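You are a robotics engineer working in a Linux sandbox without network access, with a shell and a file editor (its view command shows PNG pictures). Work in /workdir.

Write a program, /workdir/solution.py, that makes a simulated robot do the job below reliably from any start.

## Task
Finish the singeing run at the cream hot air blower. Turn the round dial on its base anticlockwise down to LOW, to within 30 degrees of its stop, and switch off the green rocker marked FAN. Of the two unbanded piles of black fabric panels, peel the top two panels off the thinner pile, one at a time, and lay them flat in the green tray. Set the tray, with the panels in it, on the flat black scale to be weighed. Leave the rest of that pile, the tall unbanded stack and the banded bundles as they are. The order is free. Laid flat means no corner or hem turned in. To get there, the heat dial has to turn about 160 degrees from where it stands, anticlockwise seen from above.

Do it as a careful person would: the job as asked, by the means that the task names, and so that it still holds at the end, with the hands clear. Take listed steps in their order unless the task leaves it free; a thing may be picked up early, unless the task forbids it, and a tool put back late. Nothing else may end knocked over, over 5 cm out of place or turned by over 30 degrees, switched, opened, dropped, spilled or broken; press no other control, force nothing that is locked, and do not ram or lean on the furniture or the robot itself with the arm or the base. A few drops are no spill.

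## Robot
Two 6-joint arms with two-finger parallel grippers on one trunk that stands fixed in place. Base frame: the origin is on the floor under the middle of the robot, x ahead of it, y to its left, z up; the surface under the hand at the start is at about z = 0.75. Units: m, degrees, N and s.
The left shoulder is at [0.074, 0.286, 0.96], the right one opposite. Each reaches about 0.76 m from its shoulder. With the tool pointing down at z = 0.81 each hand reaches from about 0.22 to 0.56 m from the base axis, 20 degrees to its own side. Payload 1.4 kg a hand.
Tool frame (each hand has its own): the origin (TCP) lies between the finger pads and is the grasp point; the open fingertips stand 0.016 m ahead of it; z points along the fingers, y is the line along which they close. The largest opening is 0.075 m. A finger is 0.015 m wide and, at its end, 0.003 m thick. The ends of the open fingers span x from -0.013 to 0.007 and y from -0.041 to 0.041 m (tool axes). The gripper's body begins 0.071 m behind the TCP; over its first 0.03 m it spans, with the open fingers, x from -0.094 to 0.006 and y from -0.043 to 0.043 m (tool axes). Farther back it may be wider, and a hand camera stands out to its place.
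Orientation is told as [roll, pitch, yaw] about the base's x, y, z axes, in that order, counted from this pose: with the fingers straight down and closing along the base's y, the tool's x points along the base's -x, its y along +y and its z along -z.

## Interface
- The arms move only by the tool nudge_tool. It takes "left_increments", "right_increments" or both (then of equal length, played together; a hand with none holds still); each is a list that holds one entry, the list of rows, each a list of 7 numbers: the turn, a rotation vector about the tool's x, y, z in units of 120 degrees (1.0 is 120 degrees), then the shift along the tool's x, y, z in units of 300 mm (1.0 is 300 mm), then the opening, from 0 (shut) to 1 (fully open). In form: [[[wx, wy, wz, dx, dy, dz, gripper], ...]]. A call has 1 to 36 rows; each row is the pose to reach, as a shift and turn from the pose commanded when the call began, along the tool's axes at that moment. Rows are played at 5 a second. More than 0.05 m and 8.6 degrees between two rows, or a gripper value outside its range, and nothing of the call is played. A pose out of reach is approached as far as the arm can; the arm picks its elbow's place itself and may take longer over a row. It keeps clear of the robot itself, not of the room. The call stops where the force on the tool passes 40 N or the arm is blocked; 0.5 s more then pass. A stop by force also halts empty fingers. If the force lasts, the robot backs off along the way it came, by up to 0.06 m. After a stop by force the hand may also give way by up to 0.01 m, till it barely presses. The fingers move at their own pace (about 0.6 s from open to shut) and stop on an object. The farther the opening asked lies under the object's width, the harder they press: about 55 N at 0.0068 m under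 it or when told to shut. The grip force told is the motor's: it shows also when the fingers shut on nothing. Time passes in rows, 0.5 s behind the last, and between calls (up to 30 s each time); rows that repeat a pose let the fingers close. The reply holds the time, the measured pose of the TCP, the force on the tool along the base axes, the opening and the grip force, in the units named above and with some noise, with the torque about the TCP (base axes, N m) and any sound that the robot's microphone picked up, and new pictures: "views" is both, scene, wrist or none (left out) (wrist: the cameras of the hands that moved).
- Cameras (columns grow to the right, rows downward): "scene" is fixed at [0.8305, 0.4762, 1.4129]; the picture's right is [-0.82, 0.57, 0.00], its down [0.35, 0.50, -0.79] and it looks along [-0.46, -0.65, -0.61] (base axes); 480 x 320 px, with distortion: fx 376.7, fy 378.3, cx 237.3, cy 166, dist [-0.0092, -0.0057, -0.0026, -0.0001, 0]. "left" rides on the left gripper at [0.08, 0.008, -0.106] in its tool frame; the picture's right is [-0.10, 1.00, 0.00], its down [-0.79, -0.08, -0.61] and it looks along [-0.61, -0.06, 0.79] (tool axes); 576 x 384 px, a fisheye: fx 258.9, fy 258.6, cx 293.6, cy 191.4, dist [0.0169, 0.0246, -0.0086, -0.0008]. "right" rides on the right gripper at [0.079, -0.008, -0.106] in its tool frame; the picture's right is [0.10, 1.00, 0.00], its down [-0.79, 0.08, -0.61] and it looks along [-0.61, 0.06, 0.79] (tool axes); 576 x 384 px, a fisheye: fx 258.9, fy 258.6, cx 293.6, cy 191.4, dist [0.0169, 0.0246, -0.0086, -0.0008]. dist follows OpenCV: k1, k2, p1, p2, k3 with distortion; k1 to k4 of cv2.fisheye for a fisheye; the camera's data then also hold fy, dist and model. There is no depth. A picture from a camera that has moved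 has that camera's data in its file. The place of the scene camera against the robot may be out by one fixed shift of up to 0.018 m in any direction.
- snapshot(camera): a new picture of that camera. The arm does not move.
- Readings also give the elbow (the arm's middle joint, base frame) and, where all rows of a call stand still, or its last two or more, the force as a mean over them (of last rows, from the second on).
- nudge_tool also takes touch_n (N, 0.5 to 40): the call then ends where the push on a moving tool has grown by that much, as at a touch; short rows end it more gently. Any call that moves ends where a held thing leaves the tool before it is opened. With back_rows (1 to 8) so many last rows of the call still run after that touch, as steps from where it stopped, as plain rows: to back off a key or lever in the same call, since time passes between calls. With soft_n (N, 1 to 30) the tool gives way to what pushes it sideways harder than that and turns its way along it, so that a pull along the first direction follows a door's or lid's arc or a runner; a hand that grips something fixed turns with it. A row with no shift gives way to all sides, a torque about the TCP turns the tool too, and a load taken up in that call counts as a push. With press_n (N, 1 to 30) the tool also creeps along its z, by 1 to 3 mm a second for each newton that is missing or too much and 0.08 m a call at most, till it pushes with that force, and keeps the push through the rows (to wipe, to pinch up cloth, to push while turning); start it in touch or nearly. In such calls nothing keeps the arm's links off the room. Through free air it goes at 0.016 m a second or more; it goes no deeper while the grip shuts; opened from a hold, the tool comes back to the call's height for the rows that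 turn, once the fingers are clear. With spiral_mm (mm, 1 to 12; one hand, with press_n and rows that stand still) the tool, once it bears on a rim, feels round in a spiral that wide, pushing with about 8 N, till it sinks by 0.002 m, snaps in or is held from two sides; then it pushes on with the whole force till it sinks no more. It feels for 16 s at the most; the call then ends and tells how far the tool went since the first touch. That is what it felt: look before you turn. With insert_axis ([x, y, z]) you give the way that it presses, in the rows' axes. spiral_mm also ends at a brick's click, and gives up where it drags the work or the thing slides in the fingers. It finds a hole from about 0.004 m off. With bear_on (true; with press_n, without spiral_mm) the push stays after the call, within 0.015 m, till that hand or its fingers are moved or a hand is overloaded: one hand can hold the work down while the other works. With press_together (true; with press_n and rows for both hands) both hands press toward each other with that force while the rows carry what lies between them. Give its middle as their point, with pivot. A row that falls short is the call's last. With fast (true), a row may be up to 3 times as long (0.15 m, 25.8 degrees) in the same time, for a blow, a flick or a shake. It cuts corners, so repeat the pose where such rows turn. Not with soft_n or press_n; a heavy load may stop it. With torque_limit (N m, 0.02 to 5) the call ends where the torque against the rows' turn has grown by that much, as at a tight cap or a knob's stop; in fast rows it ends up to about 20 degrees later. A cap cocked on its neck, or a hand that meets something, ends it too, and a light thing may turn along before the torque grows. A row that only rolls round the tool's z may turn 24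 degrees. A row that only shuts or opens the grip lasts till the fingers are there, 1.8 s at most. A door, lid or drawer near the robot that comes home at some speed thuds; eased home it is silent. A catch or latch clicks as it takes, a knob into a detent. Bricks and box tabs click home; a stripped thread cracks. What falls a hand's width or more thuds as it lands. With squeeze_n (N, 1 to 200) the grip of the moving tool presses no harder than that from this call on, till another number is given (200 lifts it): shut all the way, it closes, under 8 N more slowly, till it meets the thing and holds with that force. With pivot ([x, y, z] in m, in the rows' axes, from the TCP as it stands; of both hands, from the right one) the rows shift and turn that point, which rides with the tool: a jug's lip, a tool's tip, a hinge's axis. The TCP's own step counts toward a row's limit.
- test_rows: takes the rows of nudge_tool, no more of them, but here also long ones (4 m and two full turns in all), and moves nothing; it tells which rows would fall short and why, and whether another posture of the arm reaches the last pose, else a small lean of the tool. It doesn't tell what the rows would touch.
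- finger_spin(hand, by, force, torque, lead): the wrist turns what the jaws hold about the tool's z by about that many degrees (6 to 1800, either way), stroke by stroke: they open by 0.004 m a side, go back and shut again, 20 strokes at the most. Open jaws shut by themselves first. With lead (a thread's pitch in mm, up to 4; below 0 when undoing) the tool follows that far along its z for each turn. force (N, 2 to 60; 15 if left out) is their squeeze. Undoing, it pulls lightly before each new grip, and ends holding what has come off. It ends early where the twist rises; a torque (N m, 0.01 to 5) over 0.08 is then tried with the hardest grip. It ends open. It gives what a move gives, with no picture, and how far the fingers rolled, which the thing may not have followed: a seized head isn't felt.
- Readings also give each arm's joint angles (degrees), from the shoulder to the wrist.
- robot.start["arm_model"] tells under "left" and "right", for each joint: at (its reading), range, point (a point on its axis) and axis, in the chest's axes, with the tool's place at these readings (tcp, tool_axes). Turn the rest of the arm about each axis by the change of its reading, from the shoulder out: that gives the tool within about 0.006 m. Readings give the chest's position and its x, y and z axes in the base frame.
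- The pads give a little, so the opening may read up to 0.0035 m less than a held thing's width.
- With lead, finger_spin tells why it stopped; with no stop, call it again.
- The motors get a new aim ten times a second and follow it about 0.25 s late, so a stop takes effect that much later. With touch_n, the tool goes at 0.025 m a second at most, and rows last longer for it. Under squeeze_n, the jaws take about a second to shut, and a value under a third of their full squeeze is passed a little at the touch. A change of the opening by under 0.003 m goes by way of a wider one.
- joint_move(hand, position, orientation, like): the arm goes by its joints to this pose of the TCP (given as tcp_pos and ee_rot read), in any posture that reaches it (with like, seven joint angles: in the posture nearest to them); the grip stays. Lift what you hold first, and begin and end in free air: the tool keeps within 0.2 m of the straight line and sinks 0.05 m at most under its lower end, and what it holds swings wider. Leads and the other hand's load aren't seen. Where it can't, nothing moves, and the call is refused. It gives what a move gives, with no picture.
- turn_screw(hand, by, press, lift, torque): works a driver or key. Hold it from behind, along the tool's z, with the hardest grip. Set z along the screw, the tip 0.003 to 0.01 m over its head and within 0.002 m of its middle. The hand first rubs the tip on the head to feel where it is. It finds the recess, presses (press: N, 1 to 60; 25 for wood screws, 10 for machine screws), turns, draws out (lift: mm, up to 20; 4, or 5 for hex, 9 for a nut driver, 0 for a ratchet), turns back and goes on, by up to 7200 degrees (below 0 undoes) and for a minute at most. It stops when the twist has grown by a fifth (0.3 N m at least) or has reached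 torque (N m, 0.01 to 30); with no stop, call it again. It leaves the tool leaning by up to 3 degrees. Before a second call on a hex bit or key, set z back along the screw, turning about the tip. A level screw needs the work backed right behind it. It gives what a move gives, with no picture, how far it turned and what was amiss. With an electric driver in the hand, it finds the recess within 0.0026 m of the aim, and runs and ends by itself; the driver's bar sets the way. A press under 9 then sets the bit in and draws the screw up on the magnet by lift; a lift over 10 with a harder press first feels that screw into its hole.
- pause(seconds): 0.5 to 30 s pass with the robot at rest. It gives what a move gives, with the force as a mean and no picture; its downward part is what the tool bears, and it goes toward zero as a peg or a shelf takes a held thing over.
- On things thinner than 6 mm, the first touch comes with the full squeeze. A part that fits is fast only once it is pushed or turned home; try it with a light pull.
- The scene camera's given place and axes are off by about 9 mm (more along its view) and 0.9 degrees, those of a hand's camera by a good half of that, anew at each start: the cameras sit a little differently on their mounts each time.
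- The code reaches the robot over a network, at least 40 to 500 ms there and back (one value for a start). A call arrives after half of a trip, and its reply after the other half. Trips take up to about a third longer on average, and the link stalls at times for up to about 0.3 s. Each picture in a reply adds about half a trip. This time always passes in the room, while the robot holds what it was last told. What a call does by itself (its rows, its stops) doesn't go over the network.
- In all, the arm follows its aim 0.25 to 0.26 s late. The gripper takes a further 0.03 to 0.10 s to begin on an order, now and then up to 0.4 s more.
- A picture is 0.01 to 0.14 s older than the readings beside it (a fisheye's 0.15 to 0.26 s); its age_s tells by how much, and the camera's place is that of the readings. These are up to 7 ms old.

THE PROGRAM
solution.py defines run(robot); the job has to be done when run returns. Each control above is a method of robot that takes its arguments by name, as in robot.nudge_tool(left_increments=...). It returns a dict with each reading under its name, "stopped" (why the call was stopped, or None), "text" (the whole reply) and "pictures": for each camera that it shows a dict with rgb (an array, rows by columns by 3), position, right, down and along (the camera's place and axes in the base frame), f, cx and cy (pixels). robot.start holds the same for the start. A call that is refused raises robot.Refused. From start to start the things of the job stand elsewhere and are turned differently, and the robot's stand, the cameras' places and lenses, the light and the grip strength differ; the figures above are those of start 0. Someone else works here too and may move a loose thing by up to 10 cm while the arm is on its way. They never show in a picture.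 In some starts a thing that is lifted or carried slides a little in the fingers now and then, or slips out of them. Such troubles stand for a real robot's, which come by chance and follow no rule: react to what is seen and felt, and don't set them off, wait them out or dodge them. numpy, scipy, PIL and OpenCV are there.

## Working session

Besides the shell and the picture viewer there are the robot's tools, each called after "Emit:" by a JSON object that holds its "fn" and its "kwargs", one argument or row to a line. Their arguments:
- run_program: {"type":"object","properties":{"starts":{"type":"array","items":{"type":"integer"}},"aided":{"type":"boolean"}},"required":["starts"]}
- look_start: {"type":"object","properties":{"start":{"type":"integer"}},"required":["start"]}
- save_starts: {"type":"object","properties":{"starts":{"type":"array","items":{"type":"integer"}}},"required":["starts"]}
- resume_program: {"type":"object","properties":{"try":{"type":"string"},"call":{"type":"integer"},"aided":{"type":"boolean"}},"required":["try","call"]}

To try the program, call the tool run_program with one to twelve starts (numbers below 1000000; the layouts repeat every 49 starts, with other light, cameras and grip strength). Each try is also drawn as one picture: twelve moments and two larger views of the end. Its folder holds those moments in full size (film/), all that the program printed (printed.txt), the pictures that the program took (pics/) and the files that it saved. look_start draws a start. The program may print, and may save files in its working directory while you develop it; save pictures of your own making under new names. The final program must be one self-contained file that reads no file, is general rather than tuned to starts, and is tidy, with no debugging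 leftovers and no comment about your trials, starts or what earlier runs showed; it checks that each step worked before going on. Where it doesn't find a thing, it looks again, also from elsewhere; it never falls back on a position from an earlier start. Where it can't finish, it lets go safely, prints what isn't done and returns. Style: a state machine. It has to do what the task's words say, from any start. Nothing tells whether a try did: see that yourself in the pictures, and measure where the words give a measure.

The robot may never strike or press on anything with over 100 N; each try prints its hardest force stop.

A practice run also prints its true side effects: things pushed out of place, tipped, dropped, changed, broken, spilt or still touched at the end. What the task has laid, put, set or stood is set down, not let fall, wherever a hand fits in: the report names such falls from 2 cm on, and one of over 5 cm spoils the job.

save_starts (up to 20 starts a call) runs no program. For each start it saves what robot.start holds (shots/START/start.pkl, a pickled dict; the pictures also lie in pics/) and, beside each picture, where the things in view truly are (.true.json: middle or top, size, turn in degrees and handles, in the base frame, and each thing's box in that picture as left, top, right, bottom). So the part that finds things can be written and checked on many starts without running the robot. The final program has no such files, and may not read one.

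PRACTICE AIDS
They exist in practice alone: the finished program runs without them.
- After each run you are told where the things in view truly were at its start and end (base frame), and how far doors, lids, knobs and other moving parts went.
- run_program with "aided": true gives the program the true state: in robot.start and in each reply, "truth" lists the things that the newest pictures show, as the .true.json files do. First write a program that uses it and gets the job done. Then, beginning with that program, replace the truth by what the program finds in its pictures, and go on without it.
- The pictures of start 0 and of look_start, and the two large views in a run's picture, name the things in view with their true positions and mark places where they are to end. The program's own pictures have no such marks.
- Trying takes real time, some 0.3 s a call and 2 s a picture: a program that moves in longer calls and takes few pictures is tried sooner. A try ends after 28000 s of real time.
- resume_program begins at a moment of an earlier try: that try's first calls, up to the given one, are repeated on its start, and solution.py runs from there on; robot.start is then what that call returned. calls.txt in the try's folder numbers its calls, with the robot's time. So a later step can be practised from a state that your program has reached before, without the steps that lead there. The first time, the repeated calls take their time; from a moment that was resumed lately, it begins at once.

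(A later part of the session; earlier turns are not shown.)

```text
start 1008: the program ran to its end; ended at 400 s after 237 calls; force stops 0; side effects: none; picture: runs/036_start1008/film.png
truly, at the start (base frame, m): heat dial middle [0.618, -0.24, 0.797], turned to 60.0 degrees (shut -110.0, open 110.0); black quarter panel middle [0.649, 0.052, 0.767], its own corners [[0.569, 0.105, 0.767], [0.557, 0.022, 0.767], [0.728, 0.001, 0.767], [0.709, 0.066, 0.767]], 100% lying open; done tray top [0.414, -0.147, 0.754], turned -88.0 degrees; black quarter panel middle [0.652, 0.051, 0.765], its own corners [[0.568, 0.096, 0.765], [0.564, 0.012, 0.765], [0.737, 0.008, 0.765], [0.711, 0.071, 0.765]], 100% lying open; green tray middle [0.414, -0.147, 0.785], turned -88.0 degrees; kitchen scale pan top [0.438, 0.2, 0.768], turned -90.0 degrees; fan switch middle [0.712, -0.216, 0.788], turned to 12.0 degrees (shut -12.0, open 12.0); kitchen scale tare button middle [0.334, 0.145, 0.769], slid to -0.0 (shut 0.0, open 0.002); kitchen scale middle [0.42, 0.2, 0.759], turned -90.0 degrees
truly, at the end (base frame, m): heat dial middle [0.618, -0.24, 0.797], turned to -103.9 degrees (shut -110.0, open 110.0); black quarter panel middle [0.451, 0.193, 0.774], its own corners [[0.493, 0.278, 0.773], [0.41, 0.279, 0.773], [0.41, 0.108, 0.773], [0.472, 0.135, 0.773]], 100% lying open; done tray top [0.447, 0.192, 0.772], turned -90.0 degrees; black quarter panel middle [0.462, 0.191, 0.776], its own corners [[0.485, 0.283, 0.776], [0.403, 0.267, 0.774], [0.441, 0.099, 0.774], [0.495, 0.14, 0.774]], 100% lying open; green tray middle [0.447, 0.192, 0.803], turned -90.0 degrees; kitchen scale pan top [0.438, 0.2, 0.768], turned -90.0 degrees; fan switch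 middle [0.711, -0.216, 0.788], turned to -12.0 degrees (shut -12.0, open 12.0); kitchen scale middle [0.42, 0.2, 0.759], turned -90.0 degrees; plastic template middle [0.415, 0.658, 0.751], turned -90.0 degrees; kitchen scale tare button middle [0.334, 0.145, 0.769], slid to -0.0 (shut 0.0, open 0.002); white rubber band middle [0.605, 0.323, 0.786]
truly, parts that move: heat dial turns from -110 (shut) to 110 (open) degrees: 60 at the start, -103.9 to 60 on the way, -103.9 at the end; fan switch turns from -12 (shut) to 12 (open) degrees: 12 at the start, -12 to 12 on the way, -12 at the end; kitchen scale tare button slides from 0 (shut) to 2 (open) mm: -0 at the start, -0 to -0 on the way, -0 at the end; blower head turns from -12 (shut) to 20 (open) degrees: 0.1 at the start, 0.1 to 0.1 on the way, 0.1 at the end; heater switch turns from -12 (shut) to 12 (open) degrees: -12 at the start, -12 to -12 on the way, -12 at the end

start 1009: the program ran to its end; ended at 448 s after 258 calls; force stops 0; side effects: none; picture: runs/036_start1009/film.png
truly, at the start (base frame, m): heat dial middle [0.568, -0.19, 0.797], turned to 60.0 degrees (shut -110.0, open 110.0); black quarter panel middle [0.599, 0.102, 0.767], its own corners [[0.519, 0.155, 0.767], [0.507, 0.072, 0.767], [0.678, 0.051, 0.767], [0.659, 0.116, 0.767]], 100% lying open; done tray top [0.356, -0.103, 0.754], turned -99.0 degrees; black quarter panel middle [0.602, 0.101, 0.765], its own corners [[0.518, 0.146, 0.765], [0.514, 0.062, 0.765], [0.687, 0.058, 0.765], [0.661, 0.121, 0.765]], 100% lying open; green tray middle [0.356, -0.103, 0.785], turned -99.0 degrees; kitchen scale pan top [0.388, 0.25, 0.768], turned -90.0 degrees; fan switch middle [0.662, -0.166, 0.788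], turned to 12.0 degrees (shut -12.0, open 12.0); kitchen scale tare button middle [0.284, 0.195, 0.769], slid to -0.0 (shut 0.0, open 0.002); kitchen scale middle [0.37, 0.25, 0.759], turned -90.0 degrees; bag of panels middle [0.406, -0.729, 0.785]; rubber band middle [0.512, -0.657, 0.751]; black quarter panel middle [0.6, 0.1, 0.762], its own corners [[0.517, 0.148, 0.762], [0.51, 0.064, 0.762], [0.683, 0.054, 0.762], [0.659, 0.118, 0.762]], 100% lying open; black quarter panel middle [0.6, 0.1, 0.758], its own corners [[0.518, 0.149, 0.758], [0.51, 0.065, 0.758], [0.683, 0.053, 0.758], [0.66, 0.118, 0.758]], 100% lying open; black quarter panel middle [0.602, 0.1, 0.76], its own corners [[0.521, 0.151, 0.76], [0.511, 0.068, 0.76], [0.683, 0.051, 0.76], [0.662, 0.115, 0.76]], 100% lying open; empty plastic bag middle [0.215, -0.65, 0.636], its own corners [[0.193, -0.588, 0.563], [0.194, -0.714, 0.563], [0.239, -0.716, 0.563], [0.244, -0.583, 0.564]], 24% lying open; black quarter panel middle [0.602, 0.101, 0.756], its own corners [[0.521, 0.151, 0.756], [0.511, 0.068, 0.756], [0.684, 0.052, 0.756], [0.662, 0.117, 0.756]], 100% lying open
truly, at the end (base frame, m): heat dial middle [0.568, -0.19, 0.797], turned to -105.0 degrees (shut -110.0, open 110.0); black quarter panel middle [0.408, 0.246, 0.774], its own corners [[0.432, 0.337, 0.775], [0.352, 0.324, 0.774], [0.384, 0.155, 0.773], [0.44, 0.194, 0.773]], 100% lying open; done tray top [0.396, 0.243, 0.772], turned -90.0 degrees; black quarter panel middle [0.403, 0.245, 0.776], its own corners [[0.435, 0.334, 0.777], [0.353, 0.326, 0.776], [0.372, 0.156, 0.775], [0.431, 0.19, 0.775]], 100% lying open; green tray middle [0.396, 0.243, 0.803], turned -90.0 degrees; kitchen scale pan top [0.388, 0.25, 0.768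], turned -90.0 degrees; fan switch middle [0.661, -0.166, 0.788], turned to -12.0 degrees (shut -12.0, open 12.0); kitchen scale middle [0.37, 0.25, 0.759], turned -90.0 degrees; kitchen scale tare button middle [0.284, 0.195, 0.769], slid to -0.0 (shut 0.0, open 0.002); white rubber band middle [0.555, 0.373, 0.786]; banded black panel middle [0.599, 0.367, 0.821], its own corners [[0.513, 0.406, 0.821], [0.52, 0.322, 0.824], [0.686, 0.331, 0.821], [0.656, 0.392, 0.821]], 100% lying open; banded black panel middle [0.6, 0.365, 0.819], its own corners [[0.513, 0.405, 0.819], [0.514, 0.321, 0.819], [0.687, 0.327, 0.819], [0.657, 0.388, 0.819]], 100% lying open; banded black panel middle [0.6, 0.365, 0.817], its own corners [[0.513, 0.404, 0.817], [0.514, 0.32, 0.817], [0.687, 0.327, 0.817], [0.657, 0.388, 0.817]], 100% lying open; banded black panel middle [0.6, 0.364, 0.816], its own corners [[0.513, 0.404, 0.815], [0.514, 0.32, 0.815], [0.687, 0.326, 0.815], [0.657, 0.387, 0.815]], 100% lying open; bag of panels middle [0.406, -0.729, 0.785]; banded black bundle middle [0.599, 0.487, 0.782], turned -92.0 degrees
truly, parts that move: heat dial turns from -110 (shut) to 110 (open) degrees: 60 at the start, -105 to 60 on the way, -105 at the end; fan switch turns from -12 (shut) to 12 (open) degrees: 12 at the start, -12 to 12 on the way, -12 at the end; kitchen scale tare button slides from 0 (shut) to 2 (open) mm: -0 at the start, -0 to -0 on the way, -0 at the end; blower head turns from -12 (shut) to 20 (open) degrees: 0.1 at the start, 0.1 to 0.1 on the way, 0.1 at the end; heater switch turns from -12 (shut) to 12 (open) degrees: -12 at the start, -12 to -12 on the way, -12 at the end

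start 1010: the program ran to its end; ended at 588 s after 272 calls; force stops 0; side effects: none; picture: runs/036_start1010/film.png
truly, at the start (base frame, m): heat dial middle [0.607, 0.267, 0.797], turned to 60.0 degrees (shut -110.0, open 110.0); black quarter panel middle [0.422, 0.495, 0.767], its own corners [[0.328, 0.477, 0.767], [0.378, 0.409, 0.767], [0.515, 0.516, 0.767], [0.455, 0.548, 0.767]], 100% lying open; done tray top [0.378, 0.194, 0.754], turned -24.0 degrees; black quarter panel middle [0.425, 0.498, 0.765], its own corners [[0.333, 0.47, 0.765], [0.39, 0.407, 0.765], [0.515, 0.527, 0.765], [0.452, 0.553, 0.765]], 100% lying open; green tray middle [0.378, 0.194, 0.785], turned -24.0 degrees; kitchen scale pan top [0.168, 0.451, 0.768], turned -45.0 degrees; fan switch middle [0.657, 0.351, 0.788], turned to 12.0 degrees (shut -12.0, open 12.0); kitchen scale middle [0.156, 0.438, 0.759], turned -45.0 degrees; black quarter panel middle [0.424, 0.495, 0.762], its own corners [[0.332, 0.47, 0.762], [0.386, 0.406, 0.762], [0.516, 0.521, 0.762], [0.454, 0.549, 0.762]], 100% lying open; black quarter panel middle [0.424, 0.495, 0.758], its own corners [[0.331, 0.471, 0.758], [0.385, 0.407, 0.758], [0.515, 0.52, 0.758], [0.454, 0.55, 0.758]], 100% lying open; black quarter panel middle [0.425, 0.497, 0.756], its own corners [[0.332, 0.475, 0.756], [0.384, 0.409, 0.756], [0.517, 0.52, 0.756], [0.456, 0.551, 0.756]], 100% lying open; black quarter panel middle [0.425, 0.495, 0.751], its own corners [[0.331, 0.473, 0.751], [0.384, 0.407, 0.751], [0.517, 0.518, 0.751], [0.456, 0.548, 0.751]], 100% lying open; black quarter panel middle [0.425, 0.5, 0.753], its own corners [[0.332, 0.474, 0.753], [0.387, 0.411, 0.753], [0.515, 0.527, 0.753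], [0.453, 0.555, 0.753]], 100% lying open; black collar panel middle [0.55, 0.433, 0.814], its own corners [[0.451, 0.414, 0.813], [0.51, 0.341, 0.813], [0.628, 0.431, 0.814], [0.569, 0.505, 0.814]], 100% lying open; black collar panel middle [0.55, 0.434, 0.81], its own corners [[0.453, 0.408, 0.81], [0.516, 0.339, 0.81], [0.628, 0.436, 0.81], [0.564, 0.506, 0.81]], 100% lying open; black collar panel middle [0.551, 0.435, 0.812], its own corners [[0.454, 0.409, 0.812], [0.518, 0.34, 0.812], [0.629, 0.438, 0.812], [0.564, 0.508, 0.812]], 100% lying open
truly, at the end (base frame, m): heat dial middle [0.607, 0.267, 0.797], turned to -95.6 degrees (shut -110.0, open 110.0); black quarter panel middle [0.376, 0.188, 0.756], its own corners [[0.314, 0.259, 0.756], [0.28, 0.183, 0.755], [0.438, 0.117, 0.755], [0.437, 0.186, 0.755]], 100% lying open; done tray top [0.378, 0.194, 0.754], turned -24.0 degrees; black quarter panel middle [0.379, 0.195, 0.758], its own corners [[0.317, 0.265, 0.757], [0.284, 0.188, 0.757], [0.442, 0.125, 0.757], [0.441, 0.194, 0.757]], 100% lying open; green tray middle [0.378, 0.194, 0.785], turned -24.0 degrees; kitchen scale pan top [0.168, 0.451, 0.768], turned -45.0 degrees; fan switch middle [0.656, 0.35, 0.788], turned to -12.0 degrees (shut -12.0, open 12.0); banded black bundle middle [0.32, 0.599, 0.788], turned -45.0 degrees; kitchen scale middle [0.156, 0.438, 0.759], turned -45.0 degrees; black quarter panel middle [0.419, 0.491, 0.764], its own corners [[0.33, 0.456, 0.763], [0.391, 0.398, 0.763], [0.507, 0.527, 0.764], [0.442, 0.548, 0.764]], 100% lying open; black quarter panel middle [0.424, 0.495, 0.762], its own corners [[0.332, 0.47, 0.762], [0.386, 0.406, 0.762], [0.515, 0.521, 0.762], [0.453, 0.55, 0.762]], 100% lying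 open; black quarter panel middle [0.425, 0.496, 0.76], its own corners [[0.332, 0.475, 0.76], [0.384, 0.409, 0.76], [0.517, 0.519, 0.76], [0.457, 0.55, 0.76]], 100% lying open; black quarter panel middle [0.425, 0.497, 0.756], its own corners [[0.332, 0.475, 0.756], [0.384, 0.41, 0.756], [0.517, 0.52, 0.756], [0.456, 0.551, 0.756]], 100% lying open; black quarter panel middle [0.424, 0.5, 0.753], its own corners [[0.332, 0.474, 0.753], [0.387, 0.411, 0.753], [0.515, 0.527, 0.753], [0.453, 0.555, 0.753]], 100% lying open; banded black panel middle [0.235, 0.684, 0.821], its own corners [[0.146, 0.649, 0.821], [0.21, 0.595, 0.824], [0.322, 0.719, 0.821], [0.257, 0.74, 0.821]], 100% lying open; banded black panel middle [0.237, 0.682, 0.819], its own corners [[0.147, 0.649, 0.819], [0.207, 0.59, 0.819], [0.325, 0.717, 0.819], [0.261, 0.739, 0.819]], 100% lying open
truly, parts that move: heat dial turns from -110 (shut) to 110 (open) degrees: 60 at the start, -95.6 to 61.1 on the way, -95.6 at the end; fan switch turns from -12 (shut) to 12 (open) degrees: 12 at the start, -12 to 12 on the way, -12 at the end; blower head turns from -12 (shut) to 20 (open) degrees: 0.1 at the start, 0.1 to 0.1 on the way, 0.1 at the end; heater switch turns from -12 (shut) to 12 (open) degrees: -12 at the start, -12 to -12 on the way, -12 at the end
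Trouble in take_tray: there is no room for the tray over the scale
Trouble in take_tray: there is no room for the tray over the scale
Trouble in take_tray: there is no room for the tray over the scale
Trouble in take_tray: there is no room for the tray over the scale
Trouble in take_tray: there is no room for the tray over the scale
Not done: setting the tray on the scale.

start 1011: the program ran to its end; ended at 337 s after 214 calls; force stops 0; side effects: none; picture: runs/036_start1011/film.png
truly, at the start (base frame, m): heat dial middle [0.568, -0.19, 0.797], turned to 60.0 degrees (shut -110.0, open 110.0); black quarter panel middle [0.599, 0.102, 0.767], its own corners [[0.519, 0.155, 0.767], [0.507, 0.072, 0.767], [0.678, 0.051, 0.767], [0.659, 0.116, 0.767]], 100% lying open; done tray top [0.366, 0.014, 0.754], turned -96.0 degrees; black quarter panel middle [0.602, 0.101, 0.765], its own corners [[0.518, 0.146, 0.765], [0.514, 0.062, 0.765], [0.687, 0.058, 0.765], [0.661, 0.121, 0.765]], 100% lying open; green tray middle [0.366, 0.014, 0.785], turned -96.0 degrees; kitchen scale pan top [0.388, 0.25, 0.768], turned -90.0 degrees; fan switch middle [0.663, -0.166, 0.788], turned to 12.0 degrees (shut -12.0, open 12.0); kitchen scale tare button middle [0.284, 0.195, 0.769], slid to -0.0 (shut 0.0, open 0.002); kitchen scale middle [0.37, 0.25, 0.759], turned -90.0 degrees; bag of panels middle [0.406, -0.729, 0.785]; rubber band middle [0.512, -0.657, 0.751]; black quarter panel middle [0.6, 0.1, 0.762], its own corners [[0.517, 0.148, 0.762], [0.51, 0.064, 0.762], [0.683, 0.054, 0.762], [0.659, 0.118, 0.762]], 100% lying open; black quarter panel middle [0.6, 0.1, 0.758], its own corners [[0.518, 0.149, 0.758], [0.51, 0.065, 0.758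], [0.683, 0.054, 0.758], [0.66, 0.118, 0.758]], 100% lying open; banded black bundle middle [0.599, 0.247, 0.788], turned -90.0 degrees; black quarter panel middle [0.602, 0.101, 0.756], its own corners [[0.521, 0.151, 0.756], [0.511, 0.068, 0.756], [0.684, 0.052, 0.756], [0.662, 0.117, 0.756]], 100% lying open; black quarter panel middle [0.602, 0.1, 0.755], its own corners [[0.52, 0.149, 0.754], [0.512, 0.066, 0.755], [0.684, 0.053, 0.754], [0.662, 0.117, 0.755]], 100% lying open
truly, at the end (base frame, m): heat dial middle [0.568, -0.19, 0.797], turned to -101.7 degrees (shut -110.0, open 110.0); black quarter panel middle [0.391, 0.238, 0.773], its own corners [[0.424, 0.327, 0.774], [0.341, 0.319, 0.773], [0.358, 0.149, 0.773], [0.418, 0.182, 0.773]], 100% lying open; done tray top [0.393, 0.252, 0.772], turned -90.0 degrees; black quarter panel middle [0.398, 0.243, 0.776], its own corners [[0.428, 0.332, 0.775], [0.345, 0.322, 0.775], [0.368, 0.154, 0.775], [0.427, 0.189, 0.775]], 100% lying open; green tray middle [0.393, 0.252, 0.803], turned -90.0 degrees; kitchen scale pan top [0.388, 0.25, 0.768], turned -90.0 degrees; fan switch middle [0.661, -0.166, 0.788], turned to -12.0 degrees (shut -12.0, open 12.0); kitchen scale middle [0.37, 0.25, 0.759], turned -90.0 degrees; kitchen scale tare button middle [0.284, 0.195, 0.769], slid to -0.0 (shut 0.0, open 0.002); white rubber band middle [0.555, 0.373, 0.786]; banded black panel middle [0.599, 0.368, 0.821], its own corners [[0.513, 0.406, 0.821], [0.52, 0.322, 0.824], [0.686, 0.331, 0.821], [0.655, 0.392, 0.821]], 100% lying open; banded black panel middle [0.6, 0.365, 0.819], its own corners [[0.513, 0.405, 0.819], [0.514, 0.321, 0.819], [0.687, 0.327, 0.819], [0.657, 0.388, 0.819]], 100% lying open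; banded black panel middle [0.6, 0.365, 0.817], its own corners [[0.512, 0.404, 0.817], [0.514, 0.32, 0.817], [0.687, 0.327, 0.817], [0.657, 0.389, 0.817]], 100% lying open; banded black bundle middle [0.599, 0.487, 0.782], turned -92.0 degrees; plastic template middle [0.365, 0.708, 0.751], turned -90.0 degrees; bag of panels middle [0.406, -0.729, 0.785]
truly, parts that move: heat dial turns from -110 (shut) to 110 (open) degrees: 60 at the start, -101.7 to 60.1 on the way, -101.7 at the end; fan switch turns from -12 (shut) to 12 (open) degrees: 12 at the start, -12 to 12 on the way, -12 at the end; kitchen scale tare button slides from 0 (shut) to 2 (open) mm: -0 at the start, -0 to -0 on the way, -0 at the end; blower head turns from -12 (shut) to 20 (open) degrees: 0.1 at the start, 0.1 to 0.1 on the way, 0.1 at the end; heater switch turns from -12 (shut) to 12 (open) degrees: -12 at the start, -12 to -12 on the way, -12 at the end

start 1012: the program ran to its end; ended at 515 s after 270 calls; force stops 0; side effects: none; picture: runs/036_start1012/film.png
truly, at the start (base frame, m): heat dial middle [0.618, -0.29, 0.797], turned to 60.0 degrees (shut -110.0, open 110.0); black quarter panel middle [0.649, 0.002, 0.767], its own corners [[0.569, 0.055, 0.767], [0.557, -0.028, 0.767], [0.728, -0.049, 0.767], [0.709, 0.016, 0.767]], 100% lying open; done tray top [0.382, -0.236, 0.754], turned 104.0 degrees; black quarter panel middle [0.652, 0.001, 0.765], its own corners [[0.568, 0.046, 0.765], [0.564, -0.038, 0.765], [0.737, -0.042, 0.765], [0.711, 0.021, 0.765]], 100% lying open; green tray middle [0.382, -0.236, 0.785], turned 104.0 degrees; kitchen scale pan top [0.438, 0.15, 0.768], turned -90.0 degrees; fan switch middle [0.712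, -0.266, 0.788], turned to 12.0 degrees (shut -12.0, open 12.0); kitchen scale tare button middle [0.334, 0.095, 0.769], slid to -0.0 (shut 0.0, open 0.002); kitchen scale middle [0.42, 0.15, 0.759], turned -90.0 degrees; hot air blower middle [0.683, -0.368, 0.91], turned -90.0 degrees; banded black bundle middle [0.65, 0.147, 0.788], turned -90.0 degrees; black collar panel middle [0.695, -0.133, 0.814], its own corners [[0.612, -0.076, 0.813], [0.601, -0.17, 0.813], [0.748, -0.19, 0.814], [0.759, -0.095, 0.814]], 100% lying open
truly, at the end (base frame, m): heat dial middle [0.618, -0.29, 0.797], turned to -99.6 degrees (shut -110.0, open 110.0); black quarter panel middle [0.452, 0.149, 0.774], its own corners [[0.491, 0.236, 0.773], [0.408, 0.234, 0.773], [0.415, 0.063, 0.773], [0.476, 0.092, 0.773]], 100% lying open; done tray top [0.449, 0.149, 0.772], turned 90.0 degrees; black quarter panel middle [0.456, 0.143, 0.776], its own corners [[0.48, 0.234, 0.776], [0.398, 0.22, 0.773], [0.434, 0.052, 0.775], [0.49, 0.091, 0.774]], 100% lying open; green tray middle [0.449, 0.149, 0.803], turned 90.0 degrees; kitchen scale pan top [0.438, 0.15, 0.768], turned -90.0 degrees; fan switch middle [0.711, -0.266, 0.788], turned to -12.0 degrees (shut -12.0, open 12.0); plastic template middle [0.415, 0.608, 0.751], turned -90.0 degrees; kitchen scale middle [0.42, 0.15, 0.759], turned -90.0 degrees
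truly, parts that move: heat dial turns from -110 (shut) to 110 (open) degrees: 60 at the start, -99.6 to 60 on the way, -99.6 at the end; fan switch turns from -12 (shut) to 12 (open) degrees: 12 at the start, -12 to 12 on the way, -12 at the end; kitchen scale tare button slides from 0 (shut) to 2 (open) mm: -0 at the start, -0 to -0 on the way, -0 at the end; blower head turns from -12 (shut) to 20 (open) degrees: 0.1 at the start, 0.1 to 0.1 on the way, 0.1 at the end; heater switch turns from -12 (shut) to 12 (open) degrees: -12 at the start, -12 to -12 on the way, -12 at the end

start 1013: the program ran to its end; ended at 404 s after 226 calls; force stops 0; side effects: none; picture: runs/036_start1013/film.png
truly, at the start (base frame, m): heat dial middle [0.568, -0.19, 0.797], turned to 60.0 degrees (shut -110.0, open 110.0); black quarter panel middle [0.599, 0.102, 0.767], its own corners [[0.519, 0.155, 0.767], [0.507, 0.072, 0.767], [0.678, 0.051, 0.767], [0.659, 0.116, 0.767]], 100% lying open; done tray top [0.347, -0.173, 0.754], turned -104.0 degrees; black quarter panel middle [0.602, 0.101, 0.765], its own corners [[0.518, 0.146, 0.765], [0.514, 0.062, 0.765], [0.687, 0.058, 0.765], [0.661, 0.121, 0.765]], 100% lying open; green tray middle [0.347, -0.173, 0.785], turned -104.0 degrees; kitchen scale pan top [0.388, 0.25, 0.768], turned -90.0 degrees; fan switch middle [0.662, -0.166, 0.788], turned to 12.0 degrees (shut -12.0, open 12.0); kitchen scale tare button middle [0.284, 0.195, 0.769], slid to -0.0 (shut 0.0, open 0.002); kitchen scale middle [0.37, 0.25, 0.759], turned -90.0 degrees; bag of panels middle [0.406, -0.729, 0.785]; rubber band middle [0.512, -0.657, 0.751]; empty plastic bag middle [0.215, -0.65, 0.636], its own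 corners [[0.193, -0.588, 0.563], [0.194, -0.714, 0.563], [0.239, -0.716, 0.563], [0.244, -0.583, 0.564]], 24% lying open; black quarter panel middle [0.6, 0.1, 0.762], its own corners [[0.517, 0.148, 0.762], [0.51, 0.064, 0.762], [0.683, 0.054, 0.762], [0.659, 0.118, 0.762]], 100% lying open; black quarter panel middle [0.6, 0.1, 0.758], its own corners [[0.518, 0.149, 0.758], [0.51, 0.065, 0.758], [0.683, 0.053, 0.758], [0.66, 0.118, 0.758]], 100% lying open; black quarter panel middle [0.602, 0.101, 0.756], its own corners [[0.521, 0.151, 0.756], [0.511, 0.068, 0.756], [0.684, 0.052, 0.756], [0.662, 0.117, 0.756]], 100% lying open; black quarter panel middle [0.602, 0.1, 0.755], its own corners [[0.52, 0.149, 0.754], [0.512, 0.066, 0.755], [0.684, 0.053, 0.754], [0.662, 0.117, 0.755]], 100% lying open
truly, at the end (base frame, m): heat dial middle [0.568, -0.19, 0.797], turned to -101.7 degrees (shut -110.0, open 110.0); black quarter panel middle [0.404, 0.244, 0.773], its own corners [[0.437, 0.331, 0.773], [0.354, 0.325, 0.773], [0.373, 0.155, 0.773], [0.432, 0.189, 0.773]], 100% lying open; done tray top [0.398, 0.245, 0.772], turned -90.0 degrees; black quarter panel middle [0.403, 0.245, 0.776], its own corners [[0.434, 0.333, 0.777], [0.351, 0.325, 0.774], [0.371, 0.157, 0.775], [0.431, 0.19, 0.775]], 100% lying open; green tray middle [0.398, 0.245, 0.803], turned -90.0 degrees; kitchen scale pan top [0.388, 0.25, 0.768], turned -90.0 degrees; fan switch middle [0.661, -0.166, 0.788], turned to -12.0 degrees (shut -12.0, open 12.0); kitchen scale middle [0.37, 0.25, 0.759], turned -90.0 degrees; kitchen scale tare button middle [0.284, 0.195, 0.769], slid to -0.0 (shut 0.0, open 0.002); white rubber band middle [0.555, 0.373, 0.786]; banded black panel middle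 [0.599, 0.367, 0.821], its own corners [[0.513, 0.406, 0.821], [0.52, 0.322, 0.824], [0.686, 0.331, 0.821], [0.656, 0.392, 0.821]], 100% lying open; banded black panel middle [0.6, 0.365, 0.819], its own corners [[0.513, 0.405, 0.819], [0.514, 0.321, 0.819], [0.687, 0.327, 0.819], [0.657, 0.388, 0.819]], 100% lying open; banded black panel middle [0.6, 0.364, 0.816], its own corners [[0.513, 0.404, 0.815], [0.514, 0.32, 0.815], [0.687, 0.326, 0.815], [0.657, 0.387, 0.815]], 100% lying open; banded black bundle middle [0.599, 0.487, 0.782], turned -92.0 degrees; bag of panels middle [0.406, -0.729, 0.785]; plastic template middle [0.365, 0.708, 0.751], turned -90.0 degrees
truly, parts that move: heat dial turns from -110 (shut) to 110 (open) degrees: 60 at the start, -101.7 to 60 on the way, -101.7 at the end; fan switch turns from -12 (shut) to 12 (open) degrees: 12 at the start, -12 to 12 on the way, -12 at the end; kitchen scale tare button slides from 0 (shut) to 2 (open) mm: -0 at the start, -0 to -0 on the way, -0 at the end; blower head turns from -12 (shut) to 20 (open) degrees: 0.1 at the start, 0.1 to 0.1 on the way, 0.1 at the end; heater switch turns from -12 (shut) to 12 (open) degrees: -12 at the start, -12 to -12 on the way, -12 at the end
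```

```bash
cd /workdir; ls; cmp solution.py dev/old/final_a.py && echo same; wc solution.py; ls runs | tail -15; ls runs/036_start1010 runs/036_start1013
```

```text
dev
pics
runs
shots
solution.py
start0
view
same
 1527  8853 74458 solution.py
035_start224
035_start228
035_start235
036_start1002
036_start1003
036_start1004
036_start1005
036_start1006
036_start1007
036_start1008
036_start1009
036_start1010
036_start1011
036_start1012
036_start1013
runs/036_start1010:
calls.txt
film
film.png
pics
printed.txt
solution.py

runs/036_start1013:
calls.txt
film
film.png
pics
printed.txt
solution.py
```

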